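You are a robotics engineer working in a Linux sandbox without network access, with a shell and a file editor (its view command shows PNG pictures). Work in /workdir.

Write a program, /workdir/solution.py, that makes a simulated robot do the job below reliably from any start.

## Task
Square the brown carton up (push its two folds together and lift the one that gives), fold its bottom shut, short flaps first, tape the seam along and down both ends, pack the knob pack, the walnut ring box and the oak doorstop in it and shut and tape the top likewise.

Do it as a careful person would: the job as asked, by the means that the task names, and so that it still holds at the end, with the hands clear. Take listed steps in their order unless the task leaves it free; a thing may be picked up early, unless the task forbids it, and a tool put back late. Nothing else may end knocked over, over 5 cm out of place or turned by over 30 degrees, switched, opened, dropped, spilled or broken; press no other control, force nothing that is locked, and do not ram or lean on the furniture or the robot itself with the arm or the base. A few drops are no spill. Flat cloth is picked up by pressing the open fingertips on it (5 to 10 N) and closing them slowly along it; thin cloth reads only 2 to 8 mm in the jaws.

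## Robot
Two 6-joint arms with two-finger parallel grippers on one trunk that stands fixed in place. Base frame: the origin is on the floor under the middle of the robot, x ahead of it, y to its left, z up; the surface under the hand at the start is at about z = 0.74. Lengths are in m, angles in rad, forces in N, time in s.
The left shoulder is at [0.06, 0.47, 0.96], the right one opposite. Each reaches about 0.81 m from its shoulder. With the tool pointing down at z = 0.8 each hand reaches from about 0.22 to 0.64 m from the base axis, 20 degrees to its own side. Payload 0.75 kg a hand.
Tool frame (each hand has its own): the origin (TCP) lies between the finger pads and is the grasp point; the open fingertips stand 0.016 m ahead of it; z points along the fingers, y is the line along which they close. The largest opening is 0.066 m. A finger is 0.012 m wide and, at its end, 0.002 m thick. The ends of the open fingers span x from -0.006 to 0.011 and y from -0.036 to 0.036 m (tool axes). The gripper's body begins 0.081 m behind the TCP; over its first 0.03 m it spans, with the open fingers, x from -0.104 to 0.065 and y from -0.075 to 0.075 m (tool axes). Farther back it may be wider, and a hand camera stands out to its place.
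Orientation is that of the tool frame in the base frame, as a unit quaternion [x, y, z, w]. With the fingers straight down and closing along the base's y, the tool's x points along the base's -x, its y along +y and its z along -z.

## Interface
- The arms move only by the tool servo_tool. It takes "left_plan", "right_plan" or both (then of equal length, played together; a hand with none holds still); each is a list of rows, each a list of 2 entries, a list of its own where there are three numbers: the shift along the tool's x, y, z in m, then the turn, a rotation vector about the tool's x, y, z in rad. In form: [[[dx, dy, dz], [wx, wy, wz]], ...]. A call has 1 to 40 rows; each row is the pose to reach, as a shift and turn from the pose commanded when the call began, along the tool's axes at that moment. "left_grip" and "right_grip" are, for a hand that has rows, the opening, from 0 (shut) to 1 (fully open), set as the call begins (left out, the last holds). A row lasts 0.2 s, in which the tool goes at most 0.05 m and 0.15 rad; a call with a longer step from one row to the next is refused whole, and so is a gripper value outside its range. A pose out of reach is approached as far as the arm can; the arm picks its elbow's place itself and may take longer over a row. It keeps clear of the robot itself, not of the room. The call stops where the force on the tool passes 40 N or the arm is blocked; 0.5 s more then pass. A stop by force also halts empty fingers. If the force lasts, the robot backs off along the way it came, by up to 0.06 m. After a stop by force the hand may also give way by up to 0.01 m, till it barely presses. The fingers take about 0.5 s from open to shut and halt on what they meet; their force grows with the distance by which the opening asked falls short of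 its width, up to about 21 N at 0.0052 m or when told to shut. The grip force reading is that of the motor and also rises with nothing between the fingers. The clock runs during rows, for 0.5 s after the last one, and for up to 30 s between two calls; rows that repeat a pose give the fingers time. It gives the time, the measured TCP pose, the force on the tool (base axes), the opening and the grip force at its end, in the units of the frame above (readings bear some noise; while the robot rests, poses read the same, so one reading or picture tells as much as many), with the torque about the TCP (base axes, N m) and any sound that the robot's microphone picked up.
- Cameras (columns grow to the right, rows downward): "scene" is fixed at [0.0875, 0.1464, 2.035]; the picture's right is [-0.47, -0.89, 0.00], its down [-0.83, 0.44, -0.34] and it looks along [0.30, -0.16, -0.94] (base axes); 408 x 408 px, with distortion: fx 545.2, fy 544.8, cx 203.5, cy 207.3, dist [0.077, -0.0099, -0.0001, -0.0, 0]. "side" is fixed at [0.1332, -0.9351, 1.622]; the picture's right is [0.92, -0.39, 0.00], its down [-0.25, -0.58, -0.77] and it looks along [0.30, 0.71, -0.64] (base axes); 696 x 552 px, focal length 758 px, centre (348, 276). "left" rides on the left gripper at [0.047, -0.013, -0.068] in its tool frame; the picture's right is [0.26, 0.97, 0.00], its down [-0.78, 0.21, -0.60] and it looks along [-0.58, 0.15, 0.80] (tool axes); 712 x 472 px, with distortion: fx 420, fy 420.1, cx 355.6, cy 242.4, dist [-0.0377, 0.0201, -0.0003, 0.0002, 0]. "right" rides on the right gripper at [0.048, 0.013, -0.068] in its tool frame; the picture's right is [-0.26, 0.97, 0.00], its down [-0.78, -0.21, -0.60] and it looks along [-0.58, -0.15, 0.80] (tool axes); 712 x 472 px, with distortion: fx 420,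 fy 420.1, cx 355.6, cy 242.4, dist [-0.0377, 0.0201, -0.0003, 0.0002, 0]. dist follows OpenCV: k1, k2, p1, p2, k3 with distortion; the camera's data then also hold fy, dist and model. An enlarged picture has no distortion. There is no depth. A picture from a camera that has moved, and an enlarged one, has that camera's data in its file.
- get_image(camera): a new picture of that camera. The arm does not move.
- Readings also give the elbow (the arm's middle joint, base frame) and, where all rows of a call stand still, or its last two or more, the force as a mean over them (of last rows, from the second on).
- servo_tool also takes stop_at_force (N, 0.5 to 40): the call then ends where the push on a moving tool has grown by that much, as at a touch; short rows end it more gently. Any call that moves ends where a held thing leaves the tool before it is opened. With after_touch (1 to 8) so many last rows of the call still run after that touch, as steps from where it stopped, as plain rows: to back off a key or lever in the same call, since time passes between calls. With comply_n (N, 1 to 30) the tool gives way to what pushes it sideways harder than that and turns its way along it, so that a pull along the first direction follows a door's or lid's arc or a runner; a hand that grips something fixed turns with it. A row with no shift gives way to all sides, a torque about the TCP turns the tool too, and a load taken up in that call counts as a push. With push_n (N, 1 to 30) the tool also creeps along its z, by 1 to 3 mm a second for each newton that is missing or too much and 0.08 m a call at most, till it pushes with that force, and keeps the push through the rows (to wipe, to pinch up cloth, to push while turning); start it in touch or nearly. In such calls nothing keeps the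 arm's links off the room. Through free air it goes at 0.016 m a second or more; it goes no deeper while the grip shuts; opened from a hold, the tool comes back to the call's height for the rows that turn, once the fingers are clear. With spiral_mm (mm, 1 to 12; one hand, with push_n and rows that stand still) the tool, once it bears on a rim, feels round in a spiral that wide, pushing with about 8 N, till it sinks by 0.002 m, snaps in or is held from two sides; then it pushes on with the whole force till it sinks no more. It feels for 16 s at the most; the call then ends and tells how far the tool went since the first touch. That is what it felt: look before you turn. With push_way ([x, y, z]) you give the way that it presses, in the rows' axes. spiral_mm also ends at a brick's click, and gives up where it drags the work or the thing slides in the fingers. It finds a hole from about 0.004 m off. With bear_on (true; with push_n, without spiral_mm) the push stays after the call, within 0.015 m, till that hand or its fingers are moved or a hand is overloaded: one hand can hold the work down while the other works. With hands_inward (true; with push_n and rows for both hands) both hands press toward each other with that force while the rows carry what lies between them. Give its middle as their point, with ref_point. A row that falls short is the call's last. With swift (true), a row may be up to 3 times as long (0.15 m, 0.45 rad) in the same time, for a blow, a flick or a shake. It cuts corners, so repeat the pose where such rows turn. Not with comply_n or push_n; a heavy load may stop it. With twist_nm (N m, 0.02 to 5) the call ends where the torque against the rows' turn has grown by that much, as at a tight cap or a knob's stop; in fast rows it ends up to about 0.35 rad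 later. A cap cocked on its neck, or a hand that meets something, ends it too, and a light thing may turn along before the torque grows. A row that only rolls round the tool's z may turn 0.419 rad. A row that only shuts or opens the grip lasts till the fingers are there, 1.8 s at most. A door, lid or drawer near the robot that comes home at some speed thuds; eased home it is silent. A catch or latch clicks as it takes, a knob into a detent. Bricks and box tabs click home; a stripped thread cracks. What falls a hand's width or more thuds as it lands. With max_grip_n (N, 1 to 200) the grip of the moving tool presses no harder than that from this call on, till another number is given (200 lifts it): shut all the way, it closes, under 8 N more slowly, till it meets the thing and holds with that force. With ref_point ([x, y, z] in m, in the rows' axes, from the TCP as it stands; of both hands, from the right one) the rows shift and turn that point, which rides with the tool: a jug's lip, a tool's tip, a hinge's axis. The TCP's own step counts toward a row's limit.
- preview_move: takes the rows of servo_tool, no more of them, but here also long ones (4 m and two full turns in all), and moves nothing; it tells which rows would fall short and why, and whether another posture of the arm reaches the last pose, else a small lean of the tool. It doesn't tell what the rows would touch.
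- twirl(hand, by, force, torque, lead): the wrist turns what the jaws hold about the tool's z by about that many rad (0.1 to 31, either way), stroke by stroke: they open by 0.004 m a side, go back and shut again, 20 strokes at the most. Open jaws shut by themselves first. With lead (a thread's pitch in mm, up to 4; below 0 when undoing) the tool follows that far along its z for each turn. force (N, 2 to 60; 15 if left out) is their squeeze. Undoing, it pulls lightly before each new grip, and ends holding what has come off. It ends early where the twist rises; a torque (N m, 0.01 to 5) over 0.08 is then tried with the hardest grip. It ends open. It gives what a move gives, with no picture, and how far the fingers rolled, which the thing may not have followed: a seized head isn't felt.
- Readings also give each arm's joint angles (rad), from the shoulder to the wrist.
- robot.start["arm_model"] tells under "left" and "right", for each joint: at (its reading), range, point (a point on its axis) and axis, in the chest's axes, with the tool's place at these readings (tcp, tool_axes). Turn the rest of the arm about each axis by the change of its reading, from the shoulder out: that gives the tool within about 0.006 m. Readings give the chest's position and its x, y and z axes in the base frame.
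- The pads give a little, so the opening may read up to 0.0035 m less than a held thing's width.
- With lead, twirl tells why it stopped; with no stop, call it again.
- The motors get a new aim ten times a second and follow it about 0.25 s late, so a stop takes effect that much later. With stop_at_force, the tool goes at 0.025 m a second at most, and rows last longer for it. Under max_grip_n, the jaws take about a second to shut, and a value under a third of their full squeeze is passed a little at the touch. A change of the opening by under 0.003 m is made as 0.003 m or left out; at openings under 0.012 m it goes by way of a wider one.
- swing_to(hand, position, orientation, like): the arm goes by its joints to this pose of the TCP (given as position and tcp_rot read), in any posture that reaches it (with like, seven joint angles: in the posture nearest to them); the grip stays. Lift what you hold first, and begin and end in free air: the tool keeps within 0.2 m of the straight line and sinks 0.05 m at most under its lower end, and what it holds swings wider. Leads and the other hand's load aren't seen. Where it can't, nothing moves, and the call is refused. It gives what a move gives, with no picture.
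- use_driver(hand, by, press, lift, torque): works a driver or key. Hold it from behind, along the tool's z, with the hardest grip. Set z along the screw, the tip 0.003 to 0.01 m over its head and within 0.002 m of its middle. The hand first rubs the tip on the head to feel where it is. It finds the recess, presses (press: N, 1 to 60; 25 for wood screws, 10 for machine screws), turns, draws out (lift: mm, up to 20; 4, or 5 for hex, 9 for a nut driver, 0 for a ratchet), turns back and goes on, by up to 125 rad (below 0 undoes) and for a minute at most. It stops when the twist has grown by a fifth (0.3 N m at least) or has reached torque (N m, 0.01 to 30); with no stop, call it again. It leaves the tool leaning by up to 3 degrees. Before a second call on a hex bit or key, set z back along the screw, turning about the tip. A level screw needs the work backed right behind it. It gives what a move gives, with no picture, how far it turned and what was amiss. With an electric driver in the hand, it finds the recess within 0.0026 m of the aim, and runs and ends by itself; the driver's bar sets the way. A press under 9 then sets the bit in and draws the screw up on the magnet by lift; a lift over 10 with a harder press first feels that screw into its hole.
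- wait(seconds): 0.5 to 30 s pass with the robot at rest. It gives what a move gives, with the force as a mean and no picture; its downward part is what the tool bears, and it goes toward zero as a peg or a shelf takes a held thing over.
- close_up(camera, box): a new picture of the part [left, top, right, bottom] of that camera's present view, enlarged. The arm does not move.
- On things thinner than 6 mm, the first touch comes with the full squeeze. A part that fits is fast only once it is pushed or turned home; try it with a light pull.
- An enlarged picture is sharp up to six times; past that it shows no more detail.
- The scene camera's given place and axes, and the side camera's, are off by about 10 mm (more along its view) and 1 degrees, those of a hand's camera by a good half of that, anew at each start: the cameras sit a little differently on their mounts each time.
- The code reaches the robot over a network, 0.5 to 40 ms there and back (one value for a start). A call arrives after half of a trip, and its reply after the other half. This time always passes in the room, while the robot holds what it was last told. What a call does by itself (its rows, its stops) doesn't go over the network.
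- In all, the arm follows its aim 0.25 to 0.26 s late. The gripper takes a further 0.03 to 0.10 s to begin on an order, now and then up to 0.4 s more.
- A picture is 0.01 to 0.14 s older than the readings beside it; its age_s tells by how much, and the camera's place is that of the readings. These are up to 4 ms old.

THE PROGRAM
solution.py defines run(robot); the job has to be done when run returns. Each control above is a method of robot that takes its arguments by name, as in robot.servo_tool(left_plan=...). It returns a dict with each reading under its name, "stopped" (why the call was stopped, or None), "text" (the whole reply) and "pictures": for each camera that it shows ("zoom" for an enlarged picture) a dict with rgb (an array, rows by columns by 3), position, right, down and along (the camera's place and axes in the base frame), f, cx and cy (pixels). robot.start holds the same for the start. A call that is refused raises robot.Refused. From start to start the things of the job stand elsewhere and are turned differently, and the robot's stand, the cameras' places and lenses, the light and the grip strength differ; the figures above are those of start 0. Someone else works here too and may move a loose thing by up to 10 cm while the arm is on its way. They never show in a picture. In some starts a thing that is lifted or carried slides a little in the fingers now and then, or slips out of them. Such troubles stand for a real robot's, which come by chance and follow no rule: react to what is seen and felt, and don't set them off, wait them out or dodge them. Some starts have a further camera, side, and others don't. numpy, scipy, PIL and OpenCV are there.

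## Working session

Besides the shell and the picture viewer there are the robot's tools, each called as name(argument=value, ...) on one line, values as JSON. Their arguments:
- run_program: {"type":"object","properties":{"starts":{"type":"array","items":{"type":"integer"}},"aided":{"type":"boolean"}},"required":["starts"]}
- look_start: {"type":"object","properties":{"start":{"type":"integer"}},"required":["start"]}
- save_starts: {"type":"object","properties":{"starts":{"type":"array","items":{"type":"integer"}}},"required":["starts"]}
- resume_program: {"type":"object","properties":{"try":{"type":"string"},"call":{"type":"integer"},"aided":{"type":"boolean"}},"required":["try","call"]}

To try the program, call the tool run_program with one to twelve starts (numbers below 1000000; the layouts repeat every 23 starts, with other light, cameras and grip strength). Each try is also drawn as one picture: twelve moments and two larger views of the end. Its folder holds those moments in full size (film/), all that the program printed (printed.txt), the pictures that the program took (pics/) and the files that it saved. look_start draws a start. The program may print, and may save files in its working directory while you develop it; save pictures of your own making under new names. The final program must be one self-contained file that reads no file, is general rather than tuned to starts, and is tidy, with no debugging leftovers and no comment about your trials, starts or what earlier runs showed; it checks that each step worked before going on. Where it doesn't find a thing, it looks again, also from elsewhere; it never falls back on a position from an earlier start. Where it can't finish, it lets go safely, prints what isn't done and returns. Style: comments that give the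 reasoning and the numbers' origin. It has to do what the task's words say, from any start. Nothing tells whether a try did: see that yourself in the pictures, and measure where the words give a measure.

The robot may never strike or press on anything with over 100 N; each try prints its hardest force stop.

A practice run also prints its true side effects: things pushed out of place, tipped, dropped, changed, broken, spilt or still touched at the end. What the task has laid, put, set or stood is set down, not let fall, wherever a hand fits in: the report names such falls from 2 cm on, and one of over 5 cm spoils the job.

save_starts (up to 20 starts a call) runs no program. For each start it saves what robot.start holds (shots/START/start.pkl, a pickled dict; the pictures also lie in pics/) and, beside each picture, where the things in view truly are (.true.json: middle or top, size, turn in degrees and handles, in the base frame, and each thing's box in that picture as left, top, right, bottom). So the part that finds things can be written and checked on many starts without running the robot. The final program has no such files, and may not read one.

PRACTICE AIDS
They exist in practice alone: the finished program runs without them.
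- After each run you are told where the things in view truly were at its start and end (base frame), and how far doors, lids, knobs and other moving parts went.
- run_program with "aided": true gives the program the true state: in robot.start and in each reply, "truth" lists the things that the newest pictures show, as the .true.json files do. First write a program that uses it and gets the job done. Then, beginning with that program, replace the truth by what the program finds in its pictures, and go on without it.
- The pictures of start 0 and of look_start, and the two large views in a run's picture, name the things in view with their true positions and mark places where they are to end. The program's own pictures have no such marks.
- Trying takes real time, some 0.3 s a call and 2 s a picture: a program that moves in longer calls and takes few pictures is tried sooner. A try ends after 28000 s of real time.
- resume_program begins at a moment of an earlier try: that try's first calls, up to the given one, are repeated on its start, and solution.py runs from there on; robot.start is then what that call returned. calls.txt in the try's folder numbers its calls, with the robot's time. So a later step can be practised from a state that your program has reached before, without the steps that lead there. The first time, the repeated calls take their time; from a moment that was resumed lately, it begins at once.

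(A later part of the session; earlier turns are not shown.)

```bash
cd /workdir; cat src/j_tape.py; cat src/a_core.py
```

```text
# ------------------------------------------------------------------------------------------ taping

# The gun at work, in the carton's frame: nose down, with the tape trailing toward +x.
NOSE_DOWN = turn_y(90) @ turn_x(90)
# The handle is taken just behind the roll. The gun swivels in the pads there, and slides on by some millimetres.
GUN_PIVOT = shift(-0.046, -0.017, 0.028)
GUN_HANG = shift(-0.053, -0.018, 0.032) @ turn_y(-40) @ turn_z(180) @ DOWN @ shift(z=TIP)
# Seen edge on, the gun also shows its roller and the tape that runs to it.
GUN_IN_HAND = GUN_SHAPE + [np.vstack([cylinder(141, -50, 12.5, (5, 53)), block((79,), (43,), (5, 53))])]
READY = (140, 40, -55)      # off the far end; see gun_hand


class Taper(Folder):
    """Tapes the seam with the gun in the right hand."""

    taped = False       # the gun has been all along the seam
    gun_away = False    # it has been taken up, and has not yet been seen back in its place
    gun_home = None
    misses = 0          # how often the tape has not taken everywhere

    def gun_ways(self, gun, hang=38):
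        """The hand's ways while the gun's nose stays on the table: as the gun swivels up in the fingers until it hangs
        at an angle, and as the hand then stands it steeply on its nose and lifts it.

        The wrist's roll has a gap of 12 degrees just about here; if need be the gun is taken and left that much askew.
        """
        def arc(stages, askew):
            return [gun @ shift(0.2 * (1 - cos(slope)), 0, 0.2 * sin(slope)) @ GUN_PIVOT @ turn_y(tilt)
                    @ turn_z(180 - askew) @ DOWN @ shift(z=0.008) for slope, tilt in stages]

        arm = self.right
        askew = next((askew for askew in (0, 3, -3, 6, -6, 9, -9, 12, -12) if arm.posture_for(
            arc([(0, 0), (45, 10)], askew - 2.5) + arc([(45, 10), (0, 0)], askew + 2.5)) is not None), 0)
        swivel, steepen = (arc(np.linspace(*ends, 9), askew) for ends in itertools.pairwise([(0, 0), (hang, 0), (hang + 22, 22)]))
        # Where the gun lies far out, the arm has to draw it in on its nose meanwhile.
        back = next(back for back in np.arange(0, 0.5, 0.01) if norm(arm.wrist(shift(-back) @ steepen[-1])) < arm.REACH - 0.015)
        steepen = [shift(-share * back) @ pose for share, pose in zip(np.linspace(0, 1, len(steepen)), steepen)]
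        return swivel, steepen + [shift(back / 2 - 0.06, 0, 0.08) @ steepen[-1]]

    def check_gun(self):
        if not 0.017 < self.right.width < 0.028:     # the handle is 24 mm thick
            raise Failed("the tape gun is not in the hand")

    def take_gun(self):
        """Takes the gun so that it sits at about 38 degrees to the hand, at which the arm gets it round both ends.

        In a light grip it swivels under its own weight. Then it is gripped hard and stood steeply on its nose
        before it is lifted, so that it swivels no farther.
        """
        arm = self.right
        self.close_in(self.gun, lambda: {arm: [shift(0.03, 0, 0.16) @ self.gun_ways(self.gun.pose)[0][0]]},
                      by_hand=True, grip=0.75)
        swivel, steepen = self.gun_ways(self.gun.pose)
        hand = swivel[0]
        self.approach({arm: [shift(z=0.1) @ hand, *swivel]})
        self.settle({arm: shift(z=0.05) @ hand})
        self.settle({arm: hand}, step=0.012)
        self.stay([arm], grip=0.0, hold=8, max_grip_n=10)
        self.check_gun()
        if self.gun_home is None or not (self.gun_away or self.gun_is_home()):      # somebody else may have moved it
            self.gun_home = self.gun.pose
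        self.held, self.gun.seen, self.gun_away = GUN_HANG, False, True
        arm.load, arm.put_back = [place(inv(self.held), solid) for solid in GUN_IN_HAND], self.put_gun_back
        self.settle({arm: swivel}, step=0.02, within=0.005, hold=3)
        self.stay([arm], grip=0.0, hold=4, max_grip_n=200)
        self.move({arm: steepen}, step=0.02)

    def see_gun(self):
        """Sees how the gun sits in the hand, and returns whether that could be made out."""
        arm = self.right
        self.check_gun()
        views = [self.hand_view(arm), self.zoom(place(arm.pose @ inv(self.held), (0.03, 0, 0.029)), 0.4)]
        self.held, support = self.seat(arm, self.held, GUN_IN_HAND, reddish, views, swivels=range(-16, 33, 8))
        return support > 0.55

    def put_gun_back(self):
        """Goes the way of taking it backward, as the gun would jam in the fingers if it were pushed down on its nose."""
        arm, home = self.right, self.gun_home @ shift(-0.007)       # by this much it has slid on
        swivel, steepen = self.gun_ways(home)
        self.swing_gun(self.postures_for({arm: [steepen[-1], *swivel[::-1]]})[arm])
        self.see_gun()
        swivel, steepen = self.gun_ways(home, hang=np.degrees(np.arccos(-self.held[2, 2])))
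        self.learn([arm])
        self.settle({arm: [shift(z=0.012) @ pose for pose in steepen[::-1]]}, 0.004, LEVEL, step=0.02)
        self.settle({arm: swivel[::-1]}, step=0.015, within=0.004)
        self.grip([arm], 0.05)
        arm.load, self.gun.seen = [], True
        self.gun.state[:] = *self.gun_home[:2, 3], yaw_of(self.gun_home)
        self.rise([arm], 0.16)
        self.debug("gun back")
        self.park(arm)

    def tidy_gun(self):
        """Leaves the gun where it was taken from, also if it has slipped out of the hand on the way."""
        if not self.right.load:
            self.find(self.gun)
            if not self.gun_is_home():
                self.take_gun()
        if self.right.load:
            self.put_gun_back()
        self.find(self.gun)
        if not self.gun_is_home():
            raise Failed("the tape gun does not lie where it was")
        self.gun_away = False

    def gun_is_home(self):
        return np.all(np.less(distance(self.gun.pose, self.gun_home), (0.025, 0.25)))

    def gun_hand(self, x, z, lean):
        """The hand for the roller's middle at x and z (mm, from the middle of the rim) and the gun's lean toward -x.

        The gun leans less where the arm would not reach.
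        """
        roller = self.carton.facing(TAPE_YAW) @ shift(x / 1000, 0, self.rim + z / 1000)
        hands = [roller @ turn_y(-share * lean) @ NOSE_DOWN @ shift(*-ROLLER) @ self.held for share in np.linspace(1, 0.75, 16)]
        return next((hand for hand in hands if norm(self.right.wrist(hand)) < self.right.REACH), hands[-1])

    def swing_gun(self, end):
        """Swings to a posture with the gun's nose kept down. On the direct way it would come up, and the gun would swivel."""
        arm, start = self.right, self.right.posture
        for share in (0.25, 0.5, 0.75):
            direct = start + share * (end - start)
            hand = arm.actual(direct)
            roll_axis = (hand @ inv(self.held))[:3, 2]
            steep = turn_z(np.degrees(np.arctan2(roll_axis[1], roll_axis[0]))) @ turn_y(72) @ self.held
            postures = arm.solutions(shift(*arm.wrist(hand) - arm.wrist(steep)) @ steep)
            change = min((wrap(joints - direct, 2 * np.pi) for joints in postures), key=norm)
            self.swing({arm: np.clip(direct + change, *arm.limits.T)}, hold=0)
        self.swing({arm: end}, hold=2)

    def bring_gun(self):
        """Brings the gun to the far end and sees how it sits in the hand."""
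        arm, stops = self.right, [(150, 70, 0), (125, -30, -62), (0, 15, 0), (-122, -18, 62)]
        self.swing_gun(self.postures_for({arm: [self.gun_hand(*stop) for stop in stops]})[arm])
        self.move({arm: self.gun_hand(*READY)}, hold=2)
        if not self.see_gun():
            raise Failed("it cannot be seen how the tape gun sits in the hand")

    def lay_tape(self):
        """Rolls the tape up the far end, along the seam and down the near end, in one strip.

        The roller touches the ends at x = 111 and the top at z = 16, and the tape takes from about 4 N on. Along the
        seam the arm gives way by 4.5 mm a newton and the gun twists in the grip, so the roller is sent well into the card.
        """
        left, arm, frame = self.left, self.right, self.carton.facing(TAPE_YAW)[:3, :3].T
        roller, harder = place(inv(self.held), ROLLER), 6 * min(self.misses, 2)

        def roll(*stops, along="xyz", settle=False):
            stops = np.vstack([np.linspace(a, b, 5)[1:] for a, b in itertools.pairwise([last[:], *stops])])
            last[:] = stops[-1]
            path, axes = {arm: [self.gun_hand(*stop) for stop in stops]}, frame[["xyz".index(a) for a in along]]
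            if settle:
                self.settle(path, 0.003, axes, roller, step=0.01, turn=0.06)
            else:
                self.move(path, step=0.008, turn=0.06)
                self.learn([arm], axes, roller)
            self.debug("roll", last)
            self.check_gun()

        def hold_down(inward, along):
            """The left hand steps to another place, so far inward of its crease, and presses the carton down there."""
            spot = shift(*along * frame[0]) @ self.on_long_flap(left, inward, 0.006, 50)
            self.settle({left: shift(z=0.025) @ left.goal}, 0.008, np.eye(3)[2:], step=0.01)
            self.move({left: shift(z=0.025) @ spot}, step=0.01)
            self.press({left: spot}, 20, step=0.008)

        last = list(READY)
        roll((135, 5, -62), settle=True)
        roll((125, -30, -62), settle=True)
        roll((80 - harder, -30, -62), along="y")
        roll((80 - harder, -14, -62), along="yz", settle=True)
        roll((90, -10, -62), along="y")
        # The roller would catch under the rim, so it is lifted round this corner; the tape bridges such a short way.
        roll((112, 24, -50), settle=True)
        self.glance(self.carton, glimpse=True)      # it may have given way, and then the roller would miss the rim
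        roll((85, 26, -35), settle=True)
        roll((85, -5, -30), (50, -5, -15), along="xy")
        hold_down(0.02, 0)      # the tape now holds the flaps, and the left hand makes way
        roll((-20, -5, 0), along="xy")
        roll((-78, -5, 25), along="xy")
        hold_down(0.055, 0.015)     # pressed beside the seam, the carton would tip and turn away from the roller
        # The more the gun leans, the less it twists. Lower down the hand would meet the robot's stand for that.
        lean = 76 if self.rim == RIM_BOTTOM_UP else 66
        roll((-92, -5, 33), (-122, -3, 48), along="y")
        roll((-122, -12, lean), settle=True)
        roll((-68 + harder, -12, lean), (-68 + harder, -38, lean), along="y")
        # The roll would meet the rim before the blade meets the card, but the tape parts as the gun is drawn away.
        roll((-135, -36, lean - 9), (-160, -20, 45), along="y")
        roll((-160, 70, 20), (-60, 110, 0), along="y")

    def end_views(self):
        """Each hand looks at the end of the carton that is on its side, the right one from as far round as it reaches."""
        ends = {self.left: turn_z(180) @ shift(0.1), self.right: shift(0.1) @ turn_z(-30)}
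        self.approach({arm: [self.carton.facing(TAPE_YAW) @ end @ shift(0.06, 0, self.rim + 0.04) @ turn_y(35)
                             @ turn_z(180) @ DOWN] for arm, end in ends.items()}, grip=1.0, hold=2)
        views = [self.hand_view(arm) for arm in self.arms]
        self.park()
        return views

    def check_tape(self):
        """Looks at the seam from above and at each end from a hand. Taped card is redder than the card beside it."""
        def redder(view, points):
            """By how much, on the paler of the two sides of the seam."""
            def tone(*offsets):
                pixels = view.project(place(pose, np.array(points)[:, None] + np.outer(offsets, (0, 1, 0))))
                return np.median(sample(view.red, pixels), axis=1)

            return np.min([tone(*side * np.r_[0.008, 0.012, 0.016]) - tone(*side * np.r_[0.034, 0.04, 0.046])
                           for side in (1, -1)], axis=0)

        self.find_standing()
        pose, above = self.carton.facing(TAPE_YAW), self.close_view(self.carton, self.carton.state)
        near, far = self.end_views()
        # The tape measures 0.1 to 0.25 and bare card under 0.02; where the tape glares, another view shows it.
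        seam = [(x, 0, self.rim + 0.002) for x in np.linspace(-0.084, 0.084, 15)]
        along = np.mean(np.max([redder(view, seam) for view in (above, near, far)], axis=0) > 0.04)
        # Down the ends only what runs on from the rim counts, as the other side's tape comes up to meet it.
        ends = [redder(view, [(x, 0, self.rim - depth) for depth in np.arange(0.0125, 0.07, 0.005)]) > 0.07
                for view, x in ((near, -0.0985), (far, 0.0985))]
        down = [0.01 + 0.005 * np.cumprod(taped).sum() for taped in ends]
        self.debug("tape", along, down, (above, near, far))
        if along < 0.9 or min(down) < 0.033:
            self.misses += 1
            raise Failed("the tape does not run all along the seam and down both ends")

    def shut(self):
        """Shuts and tapes the upper side. After trouble it goes on from where it had got to."""
        if not self.flaps[2]:
            self.fold_short_flaps()
        if not self.taped:
            if self.gun_away:
                self.find(self.gun)
            self.fold_long_flaps()
            self.take_gun()
            self.bring_gun()
            self.lay_tape()
            self.taped, self.left.busy = True, False
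            self.rise([self.left], 0.08)
            self.park(self.left)
        self.tidy_gun()
        self.taped = False
        self.check_tape()
        self.flaps = (90,) * 4
"""Squares up a flat carton, shuts and tapes its bottom, packs three things, shuts and tapes its top.

Lengths are in metres. Poses are 4 x 4 matrices; a hand's pose is that of the point between its
fingertips, with the tool's axes. Joint angles are in radians, all other angles in degrees.
"""
import itertools
from collections import namedtuple
from contextlib import suppress
from functools import partial

import cv2
import numpy as np
from scipy.optimize import least_squares
from scipy.spatial.transform import Rotation

TABLE = 0.74        # height of the table top; both hands feel for it, which ties all heights to it
TIP = 0.016         # the fingertips stand this far ahead of the TCP
FULL_OPEN = 0.066


class Failed(Exception):
    """A step did not have the effect that it should have."""


# ---------------------------------------------------------------------------------------- geometry

def shift(x=0.0, y=0.0, z=0.0):
    pose = np.eye(4)
    pose[:3, 3] = x, y, z
    return pose


def motion(offset, rotvec):
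    pose = shift(*offset)
    pose[:3, :3] = cv2.Rodrigues(np.asarray(rotvec, float))[0]
    return pose


def turn_x(angle):
    return motion((0, 0, 0), (np.radians(angle), 0, 0))


def turn_y(angle):
    return motion((0, 0, 0), (0, np.radians(angle), 0))


def turn_z(angle):
    return motion((0, 0, 0), (0, 0, np.radians(angle)))


def on_table(x, y, yaw=0.0):
< truncated lines 297-418 >
...      waist, upper, elbow, roll, pitch, spin = np.degrees(joints)
        base = shift(*self.shoulder) @ turn_z(-self.side * waist)
        wrist = (base @ turn_y(upper + np.degrees(self.BEND)) @ shift(z=self.UPPER)
                 @ turn_y(elbow - 90 - np.degrees(self.BEND)) @ shift(x=self.FORE))
        return (wrist @ turn_x(-self.side * roll) @ turn_y(pitch) @ turn_x(-self.side * spin)
                @ turn_y(90) @ shift(z=self.HAND))

    def actual(self, joints, errors=None):
        errors = self.errors if errors is None else errors
        return shift(*errors[6:]) @ self.nominal(joints + errors[:6])

    @property
    def pose(self):
        return self.actual(self.joints) @ inv(self.nominal(self.joints)) @ self.reading

    def jacobian(self, joints):
        return np.array([(self.nominal(joints + step) - self.nominal(joints))[:3, 3] for step in 1e-5 * np.eye(6)]) / 1e-5

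    def give(self, joints, force):
        """How far the soft joints must be commanded past a posture for the fingertips to push with a force."""
        return self.jacobian(joints) @ force / self.STIFFNESS if force.any() else 0.0

    def hardness(self):
        """The force for each metre by which fingertips that cannot slide are sent deeper; it is 1 to 5 N a millimetre."""
        jacobian = self.jacobian(self.joints)
        return inv(jacobian.T / self.STIFFNESS @ jacobian)[2, 2]

    def solids(self):
        """The whole arm as convex solids, a little too large, for telling what it hides."""
        pose, bulk = self.pose, block(*[(-48, 48)] * 3)
        waist, upper = np.degrees(self.joints[:2])
        elbow = place(shift(*self.shoulder) @ turn_z(-self.side * waist) @ turn_y(upper + np.degrees(self.BEND)),
                      (0, 0, self.UPPER))
        links = itertools.pairwise([self.shoulder, elbow, place(pose, (0, 0, -self.HAND))])
        return [np.vstack([bulk + a, bulk + b]) for a, b in links] + hand_at(pose, self.width)

    def wrist(self, pose):
        return pose[:3, 3] - self.HAND * pose[:3, 2] - self.errors[6:] - self.shoulder

    def solutions(self, pose):
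        """Both postures (as they would be read) for a pose; one beyond reach gives the stretched arm."""
        wrist = self.wrist(pose)
        span = min(norm(wrist), self.UPPER + self.FORE - 0.004)
        azimuth, rise = np.arctan2(wrist[1], wrist[0]), np.arcsin(wrist[2] / norm(wrist))
        at_shoulder = np.arccos((self.UPPER ** 2 + span ** 2 - self.FORE ** 2) / (2 * self.UPPER * span))
        at_wrist = np.arcsin(np.sin(at_shoulder) * self.UPPER / self.FORE)
        upper, droop = np.pi / 2 - rise - at_shoulder - self.BEND, at_wrist - rise
        rest = inv(turn_z(np.degrees(azimuth)) @ turn_y(np.degrees(droop))) @ pose @ turn_y(-90)
        found = []
        for flip in (1, -1):
            roll = np.arctan2(flip * rest[1, 0], -flip * rest[2, 0])
            spin = np.arctan2(flip * rest[0, 1], flip * rest[0, 2])
            joints = np.array([-self.side * azimuth, upper, droop + np.pi / 2 - upper, -self.side * roll,
                               flip * np.arccos(np.clip(rest[0, 0], -1, 1)), -self.side * spin])
            found.append(wrap(joints - self.errors[:6], 2 * np.pi))
        return found

    def follow(self, poses, posture, slack):
        """The postures that lead through neighbouring poses from the given one on."""
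        path = []
        for pose in poses:
            turns = [wrap(joints - posture, 2 * np.pi) for joints in self.solutions(pose)]
            posture = np.clip(posture + min(turns, key=norm), *self.limits.T)
            short, askew = distance(self.actual(posture), pose)
            if short > slack or askew > 10 * slack:
                raise Failed(f"the {self.name} arm does not reach {np.round(pose[:3, 3], 3)}")
            path.append(posture)
        return path

    def posture_for(self, poses):
        """The posture from which the arm gets through all poses farthest from its joints' ends, or None."""
        if max(norm(self.wrist(pose)) for pose in poses) > self.REACH:
            return None
        dense = [poses[0]] + interpolate({self: poses[0]}, {self: poses}, 0.03, 0.2)[self]
        best, best_room = None, -np.inf
        for first in self.solutions(poses[0]):
            try:
                path = np.array(self.follow(dense, first, slack=0.002))
            except Failed:
                continue
            room = min((path - self.limits[:, 0])[:, 3:].min(), (self.limits[:, 1] - path)[:, 3:].min())
            if room > best_room:
                best, best_room = path[0], room
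        return best

    def parked(self, wrist):
        """The arm drawn in high and to its own side, out of the scene camera's view of the work."""
        return np.r_[-0.7, -0.65, 2.2, wrist]

    def route(self, end, obstacles):
        """Postures up to `end`, so close to each other that the robot follows the same joint path."""
        def through(*stops):
            return [joints for a, b in itertools.pairwise(stops)
                    for joints in np.linspace(a, b, int(np.abs(b - a).max() / 0.12) + 2)[1:]]

        def raised(joints, height):
            pose = self.actual(joints)
            pose[2, 3] = height + max(self.actual(ends)[2, 3] for ends in (start, end))
            return np.clip(min(self.solutions(pose), key=lambda other: norm(other - joints)), *self.limits.T)

        def drawn_in(joints, share):
            return joints + share * (self.parked(joints[3:]) - joints)

        # The arm goes no farther out of its way than it must, and rather keeps a load over the table.
        start = self.posture
        floor = min(TABLE + 0.08, *(self.outline(joints)[:, 2].min() - 0.005 for joints in (start, end)))
        detours = ([(drawn_in, 0)] + [(raised, height) for height in (0.01, 0.04, 0.1, 0.2) if self.load]
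                   + [(drawn_in, share) for share in (0.3, 0.6, 1)])
        for detour, amount in detours:
            path = through(start, detour(start, amount), detour(end, amount), end)
            if self.stays_clear(path, floor, obstacles):
                break
        return path

    def outline(self, joints):
        return place(self.actual(joints), np.vstack([HAND_POINTS, *self.load]))

    def stays_clear(self, postures, floor, obstacles=(), margin=0.03):
        """Whether hand and load stay above a floor, the robot's stand and upright cylinders, and short of the leaflets.

        The stand reaches to x = 0.2 and z = 0.833. Leaflets that face the robot lean back; those that face away
        overhang to 35 mm behind their foot.
        """
        x, y, z = np.vstack([self.outline(joints) for joints in postures]).T
        return (np.all(z > np.where(x < 0.2 + margin, 0.833 + 0.6 * margin, floor))
                and np.all((x < self.far + np.minimum(0.005 + 0.45 * (z - TABLE), 0.03)) | (z > 1.03))
                and all(np.all((z > top) | (np.hypot(x - cx, y - cy) > radius)) for cx, cy, radius, top in obstacles))


def interpolate(starts, paths, step, turn):
    """Fills in poses, the same number for each arm, so that none is more than a step from the last."""
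    dense = {arm: [starts[arm]] for arm in paths}
    for i in range(max(map(len, paths.values()))):
        legs = {arm: (dense[arm][-1], path[min(i, len(path) - 1)]) for arm, path in paths.items()}
        count = max(np.max(np.divide(distance(*leg), (step, turn))) for leg in legs.values())
        count = max(1, int(np.ceil(count - 1e-6)))
        for arm, leg in legs.items():
            dense[arm] += [blend(*leg, (j + 1) / count) for j in range(count)]
    return {arm: poses[1:] for arm, poses in dense.items()}


def together(steps):
    """Turns a list of poses for several hands into a path for each hand."""
    return {arm: [poses[arm] for poses in steps] for arm in steps[0]}


class Mover:
    """Moves the hands to true poses, in spite of the readings' errors and the soft joints."""

    def __init__(self, robot):
        self.robot = robot
        self.left, self.right = self.arms = Arm("left", robot.start), Arm("right", robot.start)

    def play(self, postures, grip=None, hold=1, **options):
        """Sends the arms through postures, as rows of tool poses."""
        paths = {arm: [arm.nominal(joints) @ shift(z=-TIP) for joints in path] for arm, path in postures.items()}
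        rows = interpolate({arm: arm.command @ shift(z=-TIP) for arm in paths}, paths, 0.048, 0.145)
        rows = {arm: poses + poses[-1:] * hold for arm, poses in rows.items()}
        if grip is not None:
            options.update({arm.name + "_grip": grip[arm] if isinstance(grip, dict) else grip for arm in rows})
        for first in range(0, max(map(len, rows.values())), 40):
            for arm, poses in rows.items():
                steps = [shift(z=TIP) @ inv(arm.command) @ pose for pose in poses[first:first + 40]]
                options[arm.name + "_plan"] = [[s[:3, 3].tolist(), rotvec_of(s).tolist()] for s in steps]
            reply = self.robot.servo_tool(**options)
            trouble = reply["stopped"] or next((reply[key] for key in reply if "out of reach" in key), None)
            for arm in self.arms:
                arm.read(reply)
                if reply["stopped"] or any(key.startswith(arm.name) and "out of reach" in key for key in reply):
                    arm.rebase()
                elif arm in rows:
                    arm.command = rows[arm][first:first + 40][-1] @ shift(z=TIP)
                    if trouble:
                        arm.aim_at(arm.joints)
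            if trouble:
                raise Failed(trouble)

    def move(self, paths, step=0.03, turn=0.12, push=None, **options):
        """Moves straight through true poses; on the way each hand's push changes to the given one, or to none."""
        paths = {arm: path if isinstance(path, list) else [path] for arm, path in paths.items()}
        dense = interpolate({arm: arm.goal for arm in paths}, paths, step, turn)
        postures, forces, push = {}, {}, push or {}
        for arm, poses in dense.items():
            arm.deeper *= arm in push
            lead = arm.lead - (0, 0, arm.deeper)
            postures[arm] = arm.follow([shift(*lead) @ pose for pose in poses], arm.posture, 0.012 + norm(lead))
            forces[arm] = np.linspace(arm.force, push.get(arm, np.zeros(3)), len(poses) + 1)[1:]
        self.play({arm: [joints + arm.give(joints, force) for joints, force in zip(path, forces[arm])]
                   for arm, path in postures.items()}, **options)
        for arm, poses in dense.items():
            arm.goal, arm.posture, arm.force = poses[-1], postures[arm][-1], forces[arm][-1]

    def learn(self, arms, axes=np.eye(3), point=(0, 0, 0), within=0.0):
        """Leads from now on by what the hands' point trails along the axes. Returns the arms that trailed."""
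        lags = {arm: axes.T @ axes @ (place(arm.goal, point) - place(arm.pose, point)) for arm in arms}
        trailing = [arm for arm in arms if norm(lags[arm]) > within]
        for arm in trailing:
            arm.lead = np.clip(arm.lead + 0.9 * lags[arm], -0.03, (0.03, 0.03, 0.04))
        return trailing

    def settle(self, paths, within=0.002, axes=np.eye(3), point=(0, 0, 0), **options):
        """Moves, then corrects along the given axes until the hands' point is where it should be."""
        self.move(paths, **options)
        self.catch_up(paths, within, axes, point)

    def catch_up(self, arms, within, axes=np.eye(3), point=(0, 0, 0)):
        for _ in range(4):
            trailing = self.learn(arms, axes, point, within)
            if not trailing:
                break
            self.stay(trailing)

    def press(self, paths, force, within=2.5, **options):
        """Moves while pressing down, then corrects the hands' heights until each of them reads that force."""
        self.move(paths, push={arm: (0, 0, -force) for arm in paths}, **options)
        for _ in range(4):
            amiss = [arm for arm in paths if abs(arm.pressure - force) > within]
            if not amiss:
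                break
            for arm in amiss:
                arm.deeper += np.clip(0.8 * (force - arm.pressure) / arm.hardness(), -0.005, 0.005)
            self.stay(amiss)

    def stay(self, arms, **options):
        self.move({arm: arm.goal for arm in arms}, push={arm: arm.force for arm in arms}, **options)

    def grip(self, arms, width):
        self.stay(arms, grip=min(width / FULL_OPEN, 1.0), hold=3)

    def rise(self, arms, height, **options):
        self.move({arm: shift(z=height) @ arm.goal for arm in arms}, **options)

    def obstacles(self):
        return []

    def swing(self, postures, **options):
        """Goes joint by joint to postures, by way of the parking place where the direct way is unsafe."""
        for arm, end in postures.items():
            if arm.posture[4] * end[4] < 0:
                self.bend_over(arm, end)
        self.play({arm: arm.route(end, self.obstacles()) for arm, end in postures.items()}, **options)
        for arm, end in postures.items():
            arm.aim_at(end)
            if np.abs(arm.joints - end).max() > 0.5:
                arm.aim_at(arm.joints)
                raise Failed(f"the {arm.name} arm ended in another posture")

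    def bend_over(self, arm, end):
        """Bends the wrist to its other side. Rows of poses cannot lead through a straight wrist."""
        before, after = (arm.parked((end[3], np.copysign(0.5, joints[4]), end[5])) for joints in (arm.posture, end))
        self.swing({arm: before}, hold=0)
        tcp = arm.nominal(after) @ shift(z=-TIP)
        arm.read(self.robot.swing_to(hand=arm.name, position=tcp[:3, 3].tolist(), like=np.insert(after, 2, 0).tolist(),
                                     orientation=Rotation.from_matrix(tcp[:3, :3]).as_quat().tolist()))
        arm.command, arm.posture = arm.nominal(after), after

    @staticmethod
    def postures_for(plans):
        postures = {arm: arm.posture_for(plan) for arm, plan in plans.items()}
        if any(posture is None for posture in postures.values()):
            raise Failed("the work is out of reach")
        return postures

    def approach(self, plans, **options):
        """Swings to the first pose of each plan, in a posture that serves for the whole plan."""
        self.swing(self.postures_for(plans), **options)

    @staticmethod
    def in_reach(plan, options):
        """The first of the options for which the arms get through plan(option)."""
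        for option in options:
            if all(arm.posture_for(poses) is not None for arm, poses in plan(option).items()):
                return option
        raise Failed("the work is out of reach")

    def park(self, *arms):
        away = {arm: arm.parked(arm.posture[3:]) for arm in arms or self.arms if not arm.busy}
        away = {arm: posture for arm, posture in away.items() if np.abs(posture - arm.posture).max() > 0.05}
        if away:
            self.swing(away)
```

```bash
cd /workdir; sed -n 50,175p src/a_core.py
```

```text
def on_table(x, y, yaw=0.0):
    return shift(x, y, TABLE) @ turn_z(yaw)


def yaw_of(pose):
    return np.degrees(np.arctan2(pose[1, 0], pose[0, 0]))


def rotvec_of(pose):
    return Rotation.from_matrix(pose[:3, :3]).as_rotvec()


def place(pose, points):
    return np.asarray(points, float) @ pose[:3, :3].T + pose[:3, 3]


def blend(a, b, share):
    """The pose that lies the given share of the way from a to b."""
    pose = a @ motion((0, 0, 0), share * rotvec_of(inv(a) @ b))
    pose[:3, 3] = a[:3, 3] + share * (b[:3, 3] - a[:3, 3])
    return pose


def distance(a, b):
    """How far apart two poses are, as a length and as an angle in radians."""
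    return norm(a[:3, 3] - b[:3, 3]), norm(rotvec_of(inv(a) @ b))


def wrap(angle, period=360.0):
    return (angle + period / 2) % period - period / 2


def sin(angle):
    return np.sin(np.radians(angle))


def cos(angle):
    return np.cos(np.radians(angle))


def block(xs, ys, zs):
    """The corners of a block; its bounds are given in millimetres."""
    return np.array(list(itertools.product(xs, ys, zs)), float) / 1000


inv, norm = np.linalg.inv, np.linalg.norm
DOWN = turn_y(180)  # fingers down and closing along y; the bulky side of the hand points to +x
LEVEL = np.eye(3)[:2]


# -------------------------------------------------------------------------------------------- arms

# The hand as convex solids, measured in pictures of it: finger rail, camera, bulky side, wrist.
HAND_BODY = [block((-21, 21), (-80, 80), (-122, -95)), block((22, 65), (-26, 26), (-113, -88)),
             block((-125, -22), (-22, 22), (-160, -113)), block((-35, 35), (-35, 35), (-230, -120))]


def fingers(width):
    """The last 45 mm of both fingers, which taper to their tips, as measured in pictures."""
    one = np.vstack([block((-1.4, 8.5), (0.2, 1.3), (0,)), block((-18.3, 17.2), (5.1, 21.5), (-45,))])
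    return [(one + (0, width / 2, 0)) * (1, side, 1) for side in (1, -1)]


def whole_fingers(width, start=0.0):
    """Both fingers, generously, from a distance behind their tips up to the rail."""
    one = np.vstack([block((-3 - 0.4 * start, 10 + 0.3 * start), (-1, 3 + 0.5 * start), (1 - start,)),
                     block((-30, 30), (-1, 38), (-70, -95))])
    return [(one + (0, width / 2, 0)) * (1, side, 1) for side in (1, -1)]


def hand_at(pose, width):
    return [place(pose, part) for part in HAND_BODY + whole_fingers(width)]


HAND_POINTS = np.vstack(hand_at(np.eye(4), FULL_OPEN) + fingers(FULL_OPEN))


class Arm:
    """One arm's kinematics, with the errors of its readings: an offset for each joint and a shift."""

    # Link lengths, and the upper arm's built-in bend, as robot.start["arm_model"] has them.
    UPPER, FORE, HAND, BEND = 0.3059, 0.3000, 0.1997 + TIP, 0.1974
    REACH = 0.592   # of the wrist; a stretched arm cannot make up for its sag
    STIFFNESS = np.array([72, 225, 220, 95, 140, 30])   # N m per rad, from the joints' lag under known loads

    def __init__(self, name, start):
        self.name = name
        self.side = 1 if name == "left" else -1
        model = start["arm_model"][name]
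        self.shoulder = np.add(model["point"][1], start["chest position"])
        self.limits = np.delete(model["range"], 2, axis=0) + (0.02, -0.02)  # joint 3 is a dummy
        self.errors = np.zeros(9)
        self.load = []      # what the hand holds, as solids in its own frame
        self.put_back = None    # the step that returns this to where it was taken from
        self.busy = False   # it holds the work, and must not be parked for a better view
        self.far = 0.615    # the leaflets' stands begin here at the nearest
        self.read(start)
        self.rebase()

    def read(self, reply):
        self.joints = np.delete(reply[self.name + "_joint angles"], 2)
        turned = Rotation.from_quat(reply[self.name + "_tcp_rot"]).as_rotvec()
        self.reading = motion(reply[self.name + "_position"], turned) @ shift(z=TIP)
        self.width = reply[self.name + "_grip_width"]
        self.pressure = reply[self.name + "_wrist_force"][2] - 2    # on the way down, 2 N of it are the joints' friction

    def rebase(self):
        """Takes the measured pose for the commanded one, as the robot does after a stop."""
        self.command = self.reading
        self.aim_at(self.joints)

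    def aim_at(self, posture):
        self.goal, self.posture = self.actual(posture), posture
        self.lead = np.zeros(3)     # how far the command has to lie beyond the goal for the hand to get there
        self.force = np.zeros(3)    # what the fingertips are to push with at the goal
        self.deeper = 0.0           # how much lower than reckoned they have to be sent for that

    def leaning(self, lean, roll):
        """The hand's attitude, leaning out to its own side. At a roll of 90 its bulky side is outward, at -90 inward."""
        return turn_x(-self.side * lean) @ turn_z(self.side * roll) @ DOWN

    def nominal(self, joints):
        waist, upper, elbow, roll, pitch, spin = np.degrees(joints)
        base = shift(*self.shoulder) @ turn_z(-self.side * waist)
        wrist = (base @ turn_y(upper + np.degrees(self.BEND)) @ shift(z=self.UPPER)
```

```bash
cd /workdir; cat src/e_look.py src/i_flaps.py src/z_job.py
```

```text
class Watcher(Rig):
    """Finds the things and keeps track of them."""

    def __init__(self, robot):
        super().__init__(robot)
        self.carton = Thing("carton", FLAT_SHAPE, 180, (0.43, -0.15, 0.0))
        self.gun = Thing("tape gun", GUN_SHAPE, 360, (0.46, -0.46, 0.0), field=orange_or_red, area=(0.13, 0.18))
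        self.items = make_items()     # those not yet packed

    def obstacles(self):
        carton = self.carton
        return [(*carton.state[:2], carton.size / 2 + 0.03, carton.top + 0.025)] if carton.top > TABLE + 0.03 else []

    def others(self, thing):
        return [solid for other in (self.carton, self.gun, *self.items) if other.seen and other is not thing
                for solid in other.solids()]

    def match(self, thing, views, state, glimpse=False):
        """Takes the state that fits the pictures best near a given one, if they bear it out.

        If a glimpse will do, a thing that the arms hide almost wholly keeps its state unless what shows of it disagrees.
        """
        loads = [place(arm.pose, solid) for arm in self.arms for solid in arm.load]
        for view in views:
            view.hidden = view.hidden + self.others(thing) + loads
        attempt = partial(fit, views, thing.field, thing.solids, spread=thing.spread, within=1.5 + 5 * thing.size)
        best = attempt(state)
        if best[1] < 0.7 and isinstance(thing, Item):      # a like-coloured edge nearby may have caught the fit
            nearby = (attempt(state + (*step, 0), reaches=(0.005, 0.003)) for step in 0.005 * np.r_[np.eye(2), -np.eye(2)])
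            best = max(best, *nearby, key=lambda result: result[1])
        if isinstance(thing, Item) and thing.period == 360:     # from above, a wedge's two ends look much alike
            turned = attempt(best[0] + (0, 0, 180))
            best = turned if turned[1] > best[1] + 0.1 else best
        state, support, in_sight = best
        self.note(thing, views, state, support, in_sight)
        stayed = thing.seen and norm(state[:2] - thing.state[:2]) < 0.008 and abs(state[2] - thing.state[2]) < 6
        if in_sight < 0.25:
            return glimpse and (in_sight < 0.12 or support > 0.7 and stayed)
        # Two long sides alone, or the gun's roll, give up to 0.65; that is enough only if the thing has not moved.
        if support < (0.58 if stayed and glimpse else 0.7) or (thing is self.gun and in_sight < 0.8 and not stayed):
            return False
        if thing is self.gun and not stayed and not self.handle_shows(views, state):
            return False
        thing.state, thing.seen, thing.known = state, True, True
        return True

    def handle_shows(self, views, state):
        """The gun's nose has much the outline of its handle, but only the handle is red."""
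        spots = place(on_table(*state[:3]), block(range(-140, -39, 10), (-23, -17, -11), (40,)))
        red = max(np.median(sample(view.red, view.project(spots)[None])) for view in views)
        self.debug("handle %.2f" % red)
        return red > 0.45   # it measures about 1, the tape 0.3

    def note(self, *args):
        pass

    def close_view(self, thing, state):
        return self.zoom(np.vstack(thing.solids(state)).mean(0), 1.15 * thing.size + 0.08)

    def glance(self, thing, glimpse=False):
        """Looks where the thing was, with the arms where they are."""
        return self.match(thing, [self.close_view(thing, thing.state)], thing.state, glimpse)

    def search_in(self, thing, view, centre, extent):
        centre, field = np.r_[centre, TABLE], thing.field(view) * (1 - view.mask(self.others(thing)))
        yaws = thing.state[2] + np.arange(-thing.period / 2, thing.period / 2, 5 if thing.size > 0.2 else 10)
        # A thing looks the same only over a part of the picture, so a wide area is searched in tiles.
        counts = np.int32(np.divide(extent, 0.2 * norm(view.pose[:3, 3] - centre))) + 1
        tiles = itertools.product(*(np.linspace(-e, e, 2 * n + 1)[1::2] for e, n in zip(extent, counts)), [0])
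        scan = partial(search, view, field, thing.shape(*thing.state[3:]), yaws=yaws)
        _, x, y, _ = max(scan(centre + tile, extent / counts) for tile in tiles)
        _, *found = scan(np.array([x, y, TABLE]), (0.04, 0.04))     # as it looks just there
        return np.r_[found, thing.state[3:]]

    def find(self, thing):
        """Looks where the thing was, then round about and all over the table from above, then from both hands."""
        if thing.seen and self.glance(thing):
            return
        self.park()
        x, y = thing.state[:2]
        around, halves = ((x, y), (0.11, 0.11)), [((0.44, y), (0.22, 0.2)) for y in (0.1, -0.45)]
        for centre, extent in [around] * thing.known + [(thing.home, thing.area), *halves]:
            state = self.search_in(thing, self.zoom(np.r_[centre, TABLE], 0.75), centre, extent)
            if self.match(thing, [self.close_view(thing, state)], state):
                return
        # From these poses a hand sees the table from its front edge on.
        for y in sorted((0.2, 0.08, -0.12, -0.33, -0.45, -0.57), key=lambda y: abs(y - thing.state[1]))[:4]:
            arm = self.left if y > 0 else self.right
            if arm.busy or arm.load:
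                continue
            self.approach({arm: [shift(0.27, y, 1.0) @ turn_y(10) @ DOWN]}, grip=1.0, hold=2)
            view = self.hand_view(arm)
            state = self.search_in(thing, view, (0.44, y), (0.22, 0.2))
            self.park(arm)
            if self.match(thing, [view], state):
                return
        thing.seen = False
        raise Failed(f"the {thing.name} is not to be seen")

    def close_in(self, thing, plan, by_hand=False, **options):
        """Brings the hands to the first poses of plan() and looks again, as somebody may have moved the thing."""
        def stayed():
            return np.all(np.less(distance(before, thing.pose), (0.015, 0.2)))

        false_alarms = 0    # with the hands in the way, the view may be too poor to tell
        for _ in range(6):
            paths, before = plan(), thing.pose
            self.approach(paths, hold=2, **options)
            self.learn(paths)
            if false_alarms == 2:
                return
            views = [self.hand_view(arm) for arm in paths] if by_hand else [self.close_view(thing, thing.state)]
            if self.match(thing, views, thing.state, glimpse=True) and stayed():
                return
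            self.park()
            self.find(thing)
            false_alarms += stayed()
        raise Failed(f"the {thing.name} is not where the hands go for it")


# ------------------------------------------------------------------------------------------- flaps

TAPE_YAW = -36      # with the seam at this slant, the right arm gets the tape gun round both ends


def on_flap(angle, radius, gap):
    """A point outside a flap that is folded by an angle: how far inward of its crease, and how far above."""
    return radius * sin(angle) - gap * cos(angle), radius * cos(angle) + gap * sin(angle)


class Folder(Turner):
    """Folds the upper flaps.

    The fingertips hardly slide on card, so they follow the flaps' arcs. At first they also draw toward the
    creases, which holds the light carton down.
    """

    def fold_along(self, angles, hands, force, backing=None):
        """Folds in small stages with the force that the creases take, against each other or a hand that backs the carton."""
        for before, angle in itertools.pairwise(angles):
            ahead = {arm: (hands(angle + 1)[arm] - pose)[:3, 3] for arm, pose in hands(angle).items()}
            paths = together([hands(a) for a in np.linspace(before, angle, 4)])
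            push = {arm: force * way / norm(way) for arm, way in ahead.items()}
            if backing:     # its joints' friction bears the other half
                paths[backing], push[backing] = backing.goal, np.r_[-sum(push.values())[:2] / 2, backing.force[2]]
            self.move(paths, step=0.008, push=push)
            self.catch_up(ahead, within=0.004)
            self.debug(angle)
            if any((arm.goal - arm.pose)[:3, 3] @ way / norm(way) > 0.008 for arm, way in ahead.items()):
                raise Failed("the flaps jam")

    def fold_short_flaps(self):
        """Creases both short flaps far inward and holds them there, so that they stay about level by themselves.

        A flap springs back by a little less than half, and the long flaps pass over the short ones from 82 degrees on.
        """
        def tips(inward, up, lean=25):
            return {arm: self.carton.facing(-90) @ turn_z(90) @ shift(0, arm.side * (HALF_LENGTH - inward), self.rim + up)
                    @ arm.leaning(lean, 0) @ shift(x=-0.0035) for arm in self.arms}

        def hands(angle):
            inward, up = on_flap(angle, np.interp(angle, (0, 50), (0.056, 0.042)), 0.004)
            return tips(inward, up - BOARD, np.interp(angle, (100, 140), (25, 10)))

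        def plan():
            self.turn_by_flap(on_table(*WORK, -90), slack=2.0)
            return together([tips(-0.05, 0.10), tips(-0.02, 0.053), hands(90), hands(155)])

        self.close_in(self.carton, plan, grip=0.0)
        self.settle(tips(-0.02, 0.053), within=0.003)
        self.fold_along((0, 15, 35, 60, 85, 110, 135), hands, 3.5)
        self.move(together([hands(145), hands(155)]), step=0.008, push={arm: arm.force for arm in self.arms})
        self.debug(155)
        self.robot.wait(seconds=20)
        self.move(together([tips(0.03, -0.03, 15), tips(0.036, 0.05), tips(0, 0.10)]), step=0.012)
        before = self.carton.pose
        self.expect(before, self.rim, short=85)
        self.find_standing()
        self.debug("creased")
        if distance(before, self.carton.pose)[0] > 0.02:
            raise Failed("the carton slid aside as the short flaps were folded")

    def on_long_flap(self, arm, inward, up, lean=None):
        """A hand with its fingertips on its long flap; the shut right one faces the gap of the open left one.

        The right arm comes square to the seam, so it has to lean less, and the other way up, to stay within its wrist's range.
        """
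        attitude = arm.leaning(lean or 45, 90) if arm is self.left else arm.leaning(28, -90)
        return (self.carton.facing(TAPE_YAW) @ shift(-0.01, arm.side * (HALF_WIDTH - inward), self.rim + up)
                @ attitude @ shift(x=-0.0035))

    def fold_long_flaps(self):
        """Folds the long flaps in turn; then the left hand reaches over the seam and holds both, which frees the right.

        The left hand backs the wall while the right one folds, which then holds the carton down for the left one.
        """
        left, right, hand = self.left, self.right, self.on_long_flap

        def arc(arm, angle, gap=0.005):
            return {arm: hand(arm, *on_flap(angle, np.interp(angle, (0, 45), (0.054, 0.046)), gap))}

        def plan():
            (self.turn_by_walls if self.flaps[2] else self.turn_by_flap)(on_table(*WORK - 0.008, TAPE_YAW))
            return together([{arm: hand(arm, *spot) for arm in self.arms}
                             for spot in ((-0.06, 0.10), (-0.005, 0.054), (0.046, 0.005))])

        self.close_in(self.carton, plan, grip={left: 1.0, right: 0.0})
        self.settle({left: hand(left, -0.02, 0.008), **arc(right, 0, gap=0.025)}, within=0.003)
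        self.settle({left: hand(left, -0.003, 0.008), **arc(right, 0, gap=0.008)}, within=0.003, step=0.008)
        self.flaps = self.flaps[:2] + (65, 65)      # from now on they are shut, or sprung back to about 50 degrees
        self.fold_along((0, 20, 45, 70), partial(arc, right), 5.5, backing=left)
        self.press(arc(right, 90), 10, within=4, step=0.008)
        self.debug("one")
        self.settle({left: [hand(left, -0.02, 0.015), arc(left, 0, gap=0.02)[left]]}, within=0.004, step=0.015)
        self.fold_along((0, 20, 45, 70), partial(arc, left), 5.5, backing=right)
        self.move({**arc(left, 90), **arc(right, 90)}, step=0.008, push={arm: (0, 0, -7) for arm in self.arms})
        self.carton.state[4:] = 90
        self.glance(self.carton)
        self.debug("shut")
        self.settle({left: [hand(left, 0.05, 0.021, 55), hand(left, 0.082, 0.021, 58)]}, 0.006, LEVEL, step=0.008)
        self.press({left: hand(left, 0.082, 0.006, 58)}, 20, step=0.008)
        left.busy = True
        self.move({right: hand(right, 0.0, 0.10)})
        self.park(right)
        self.debug("held")
        if abs(left.pose[2, 3] - TABLE - self.rim - 0.006) > 0.007 or not self.glance(self.carton, glimpse=True):
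            raise Failed("the long flaps do not lie flat")


# ----------------------------------------------------------------------------------------- the job

class Job(Packer):
    """Runs the steps, and after any trouble gets the hands clear so that the step can begin anew."""

    def let_go(self):
        reply = self.robot.wait(seconds=1)      # fingers that have lost their load are still closing
        for arm in self.arms:
            arm.read(reply)
            arm.busy = False
            if arm.width < 0.012:   # nothing that is carried is this thin
                arm.load = []
        pinching = [arm for arm in self.arms if 0.0005 < arm.width < 0.012]
        if pinching:
            self.grip(pinching, 0.033)
        clear = self.carton.top + 0.06
        for arm in self.arms:
            back = shift(z=0.01) @ arm.goal @ shift(z=-0.025)
            low = arm.outline(arm.posture)[:, 2].min()
            if low < clear:
                with suppress(Failed):      # at the end of its reach the arm gets clear by parking
                    self.move({arm: [back, shift(z=clear - low) @ back]}, step=0.015)
        self.park()
        for arm in self.arms:
            if arm.load:
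                arm.put_back()

    def succeeds(self, step, *arguments):
        try:
            step(*arguments)
            return True
        except (Failed, self.robot.Refused) as trouble:
            print(f"Trouble: {trouble}")
        for _ in range(3):
            with suppress(Failed, self.robot.Refused):
                self.let_go()
                break
        return False

    def steps(self):
        yield "measuring the robot", self.calibrate
        yield "finding the things", self.survey
        yield "squaring the carton up", self.square_up
        yield "standing it bottom up", self.stand_up
        yield "shutting and taping the bottom", self.shut
        yield "turning it over", self.turn_over
        for item in self.items:
            yield f"packing the {item.name}", partial(self.pack, item)
        yield "shutting and taping the top", self.shut

    def square_up(self):
        self.drag()
        self.square()

    def debug(self, *a):
        pass


def run(robot):
    job = Job(robot)
    steps = list(job.steps())
    for done, (_, step) in enumerate(steps):
        if not any(job.succeeds(step) for _ in range(4)):
            print("Not done:", "; ".join(name for name, _ in steps[done:]))
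            return
    print("The carton is packed, shut and taped.")
```

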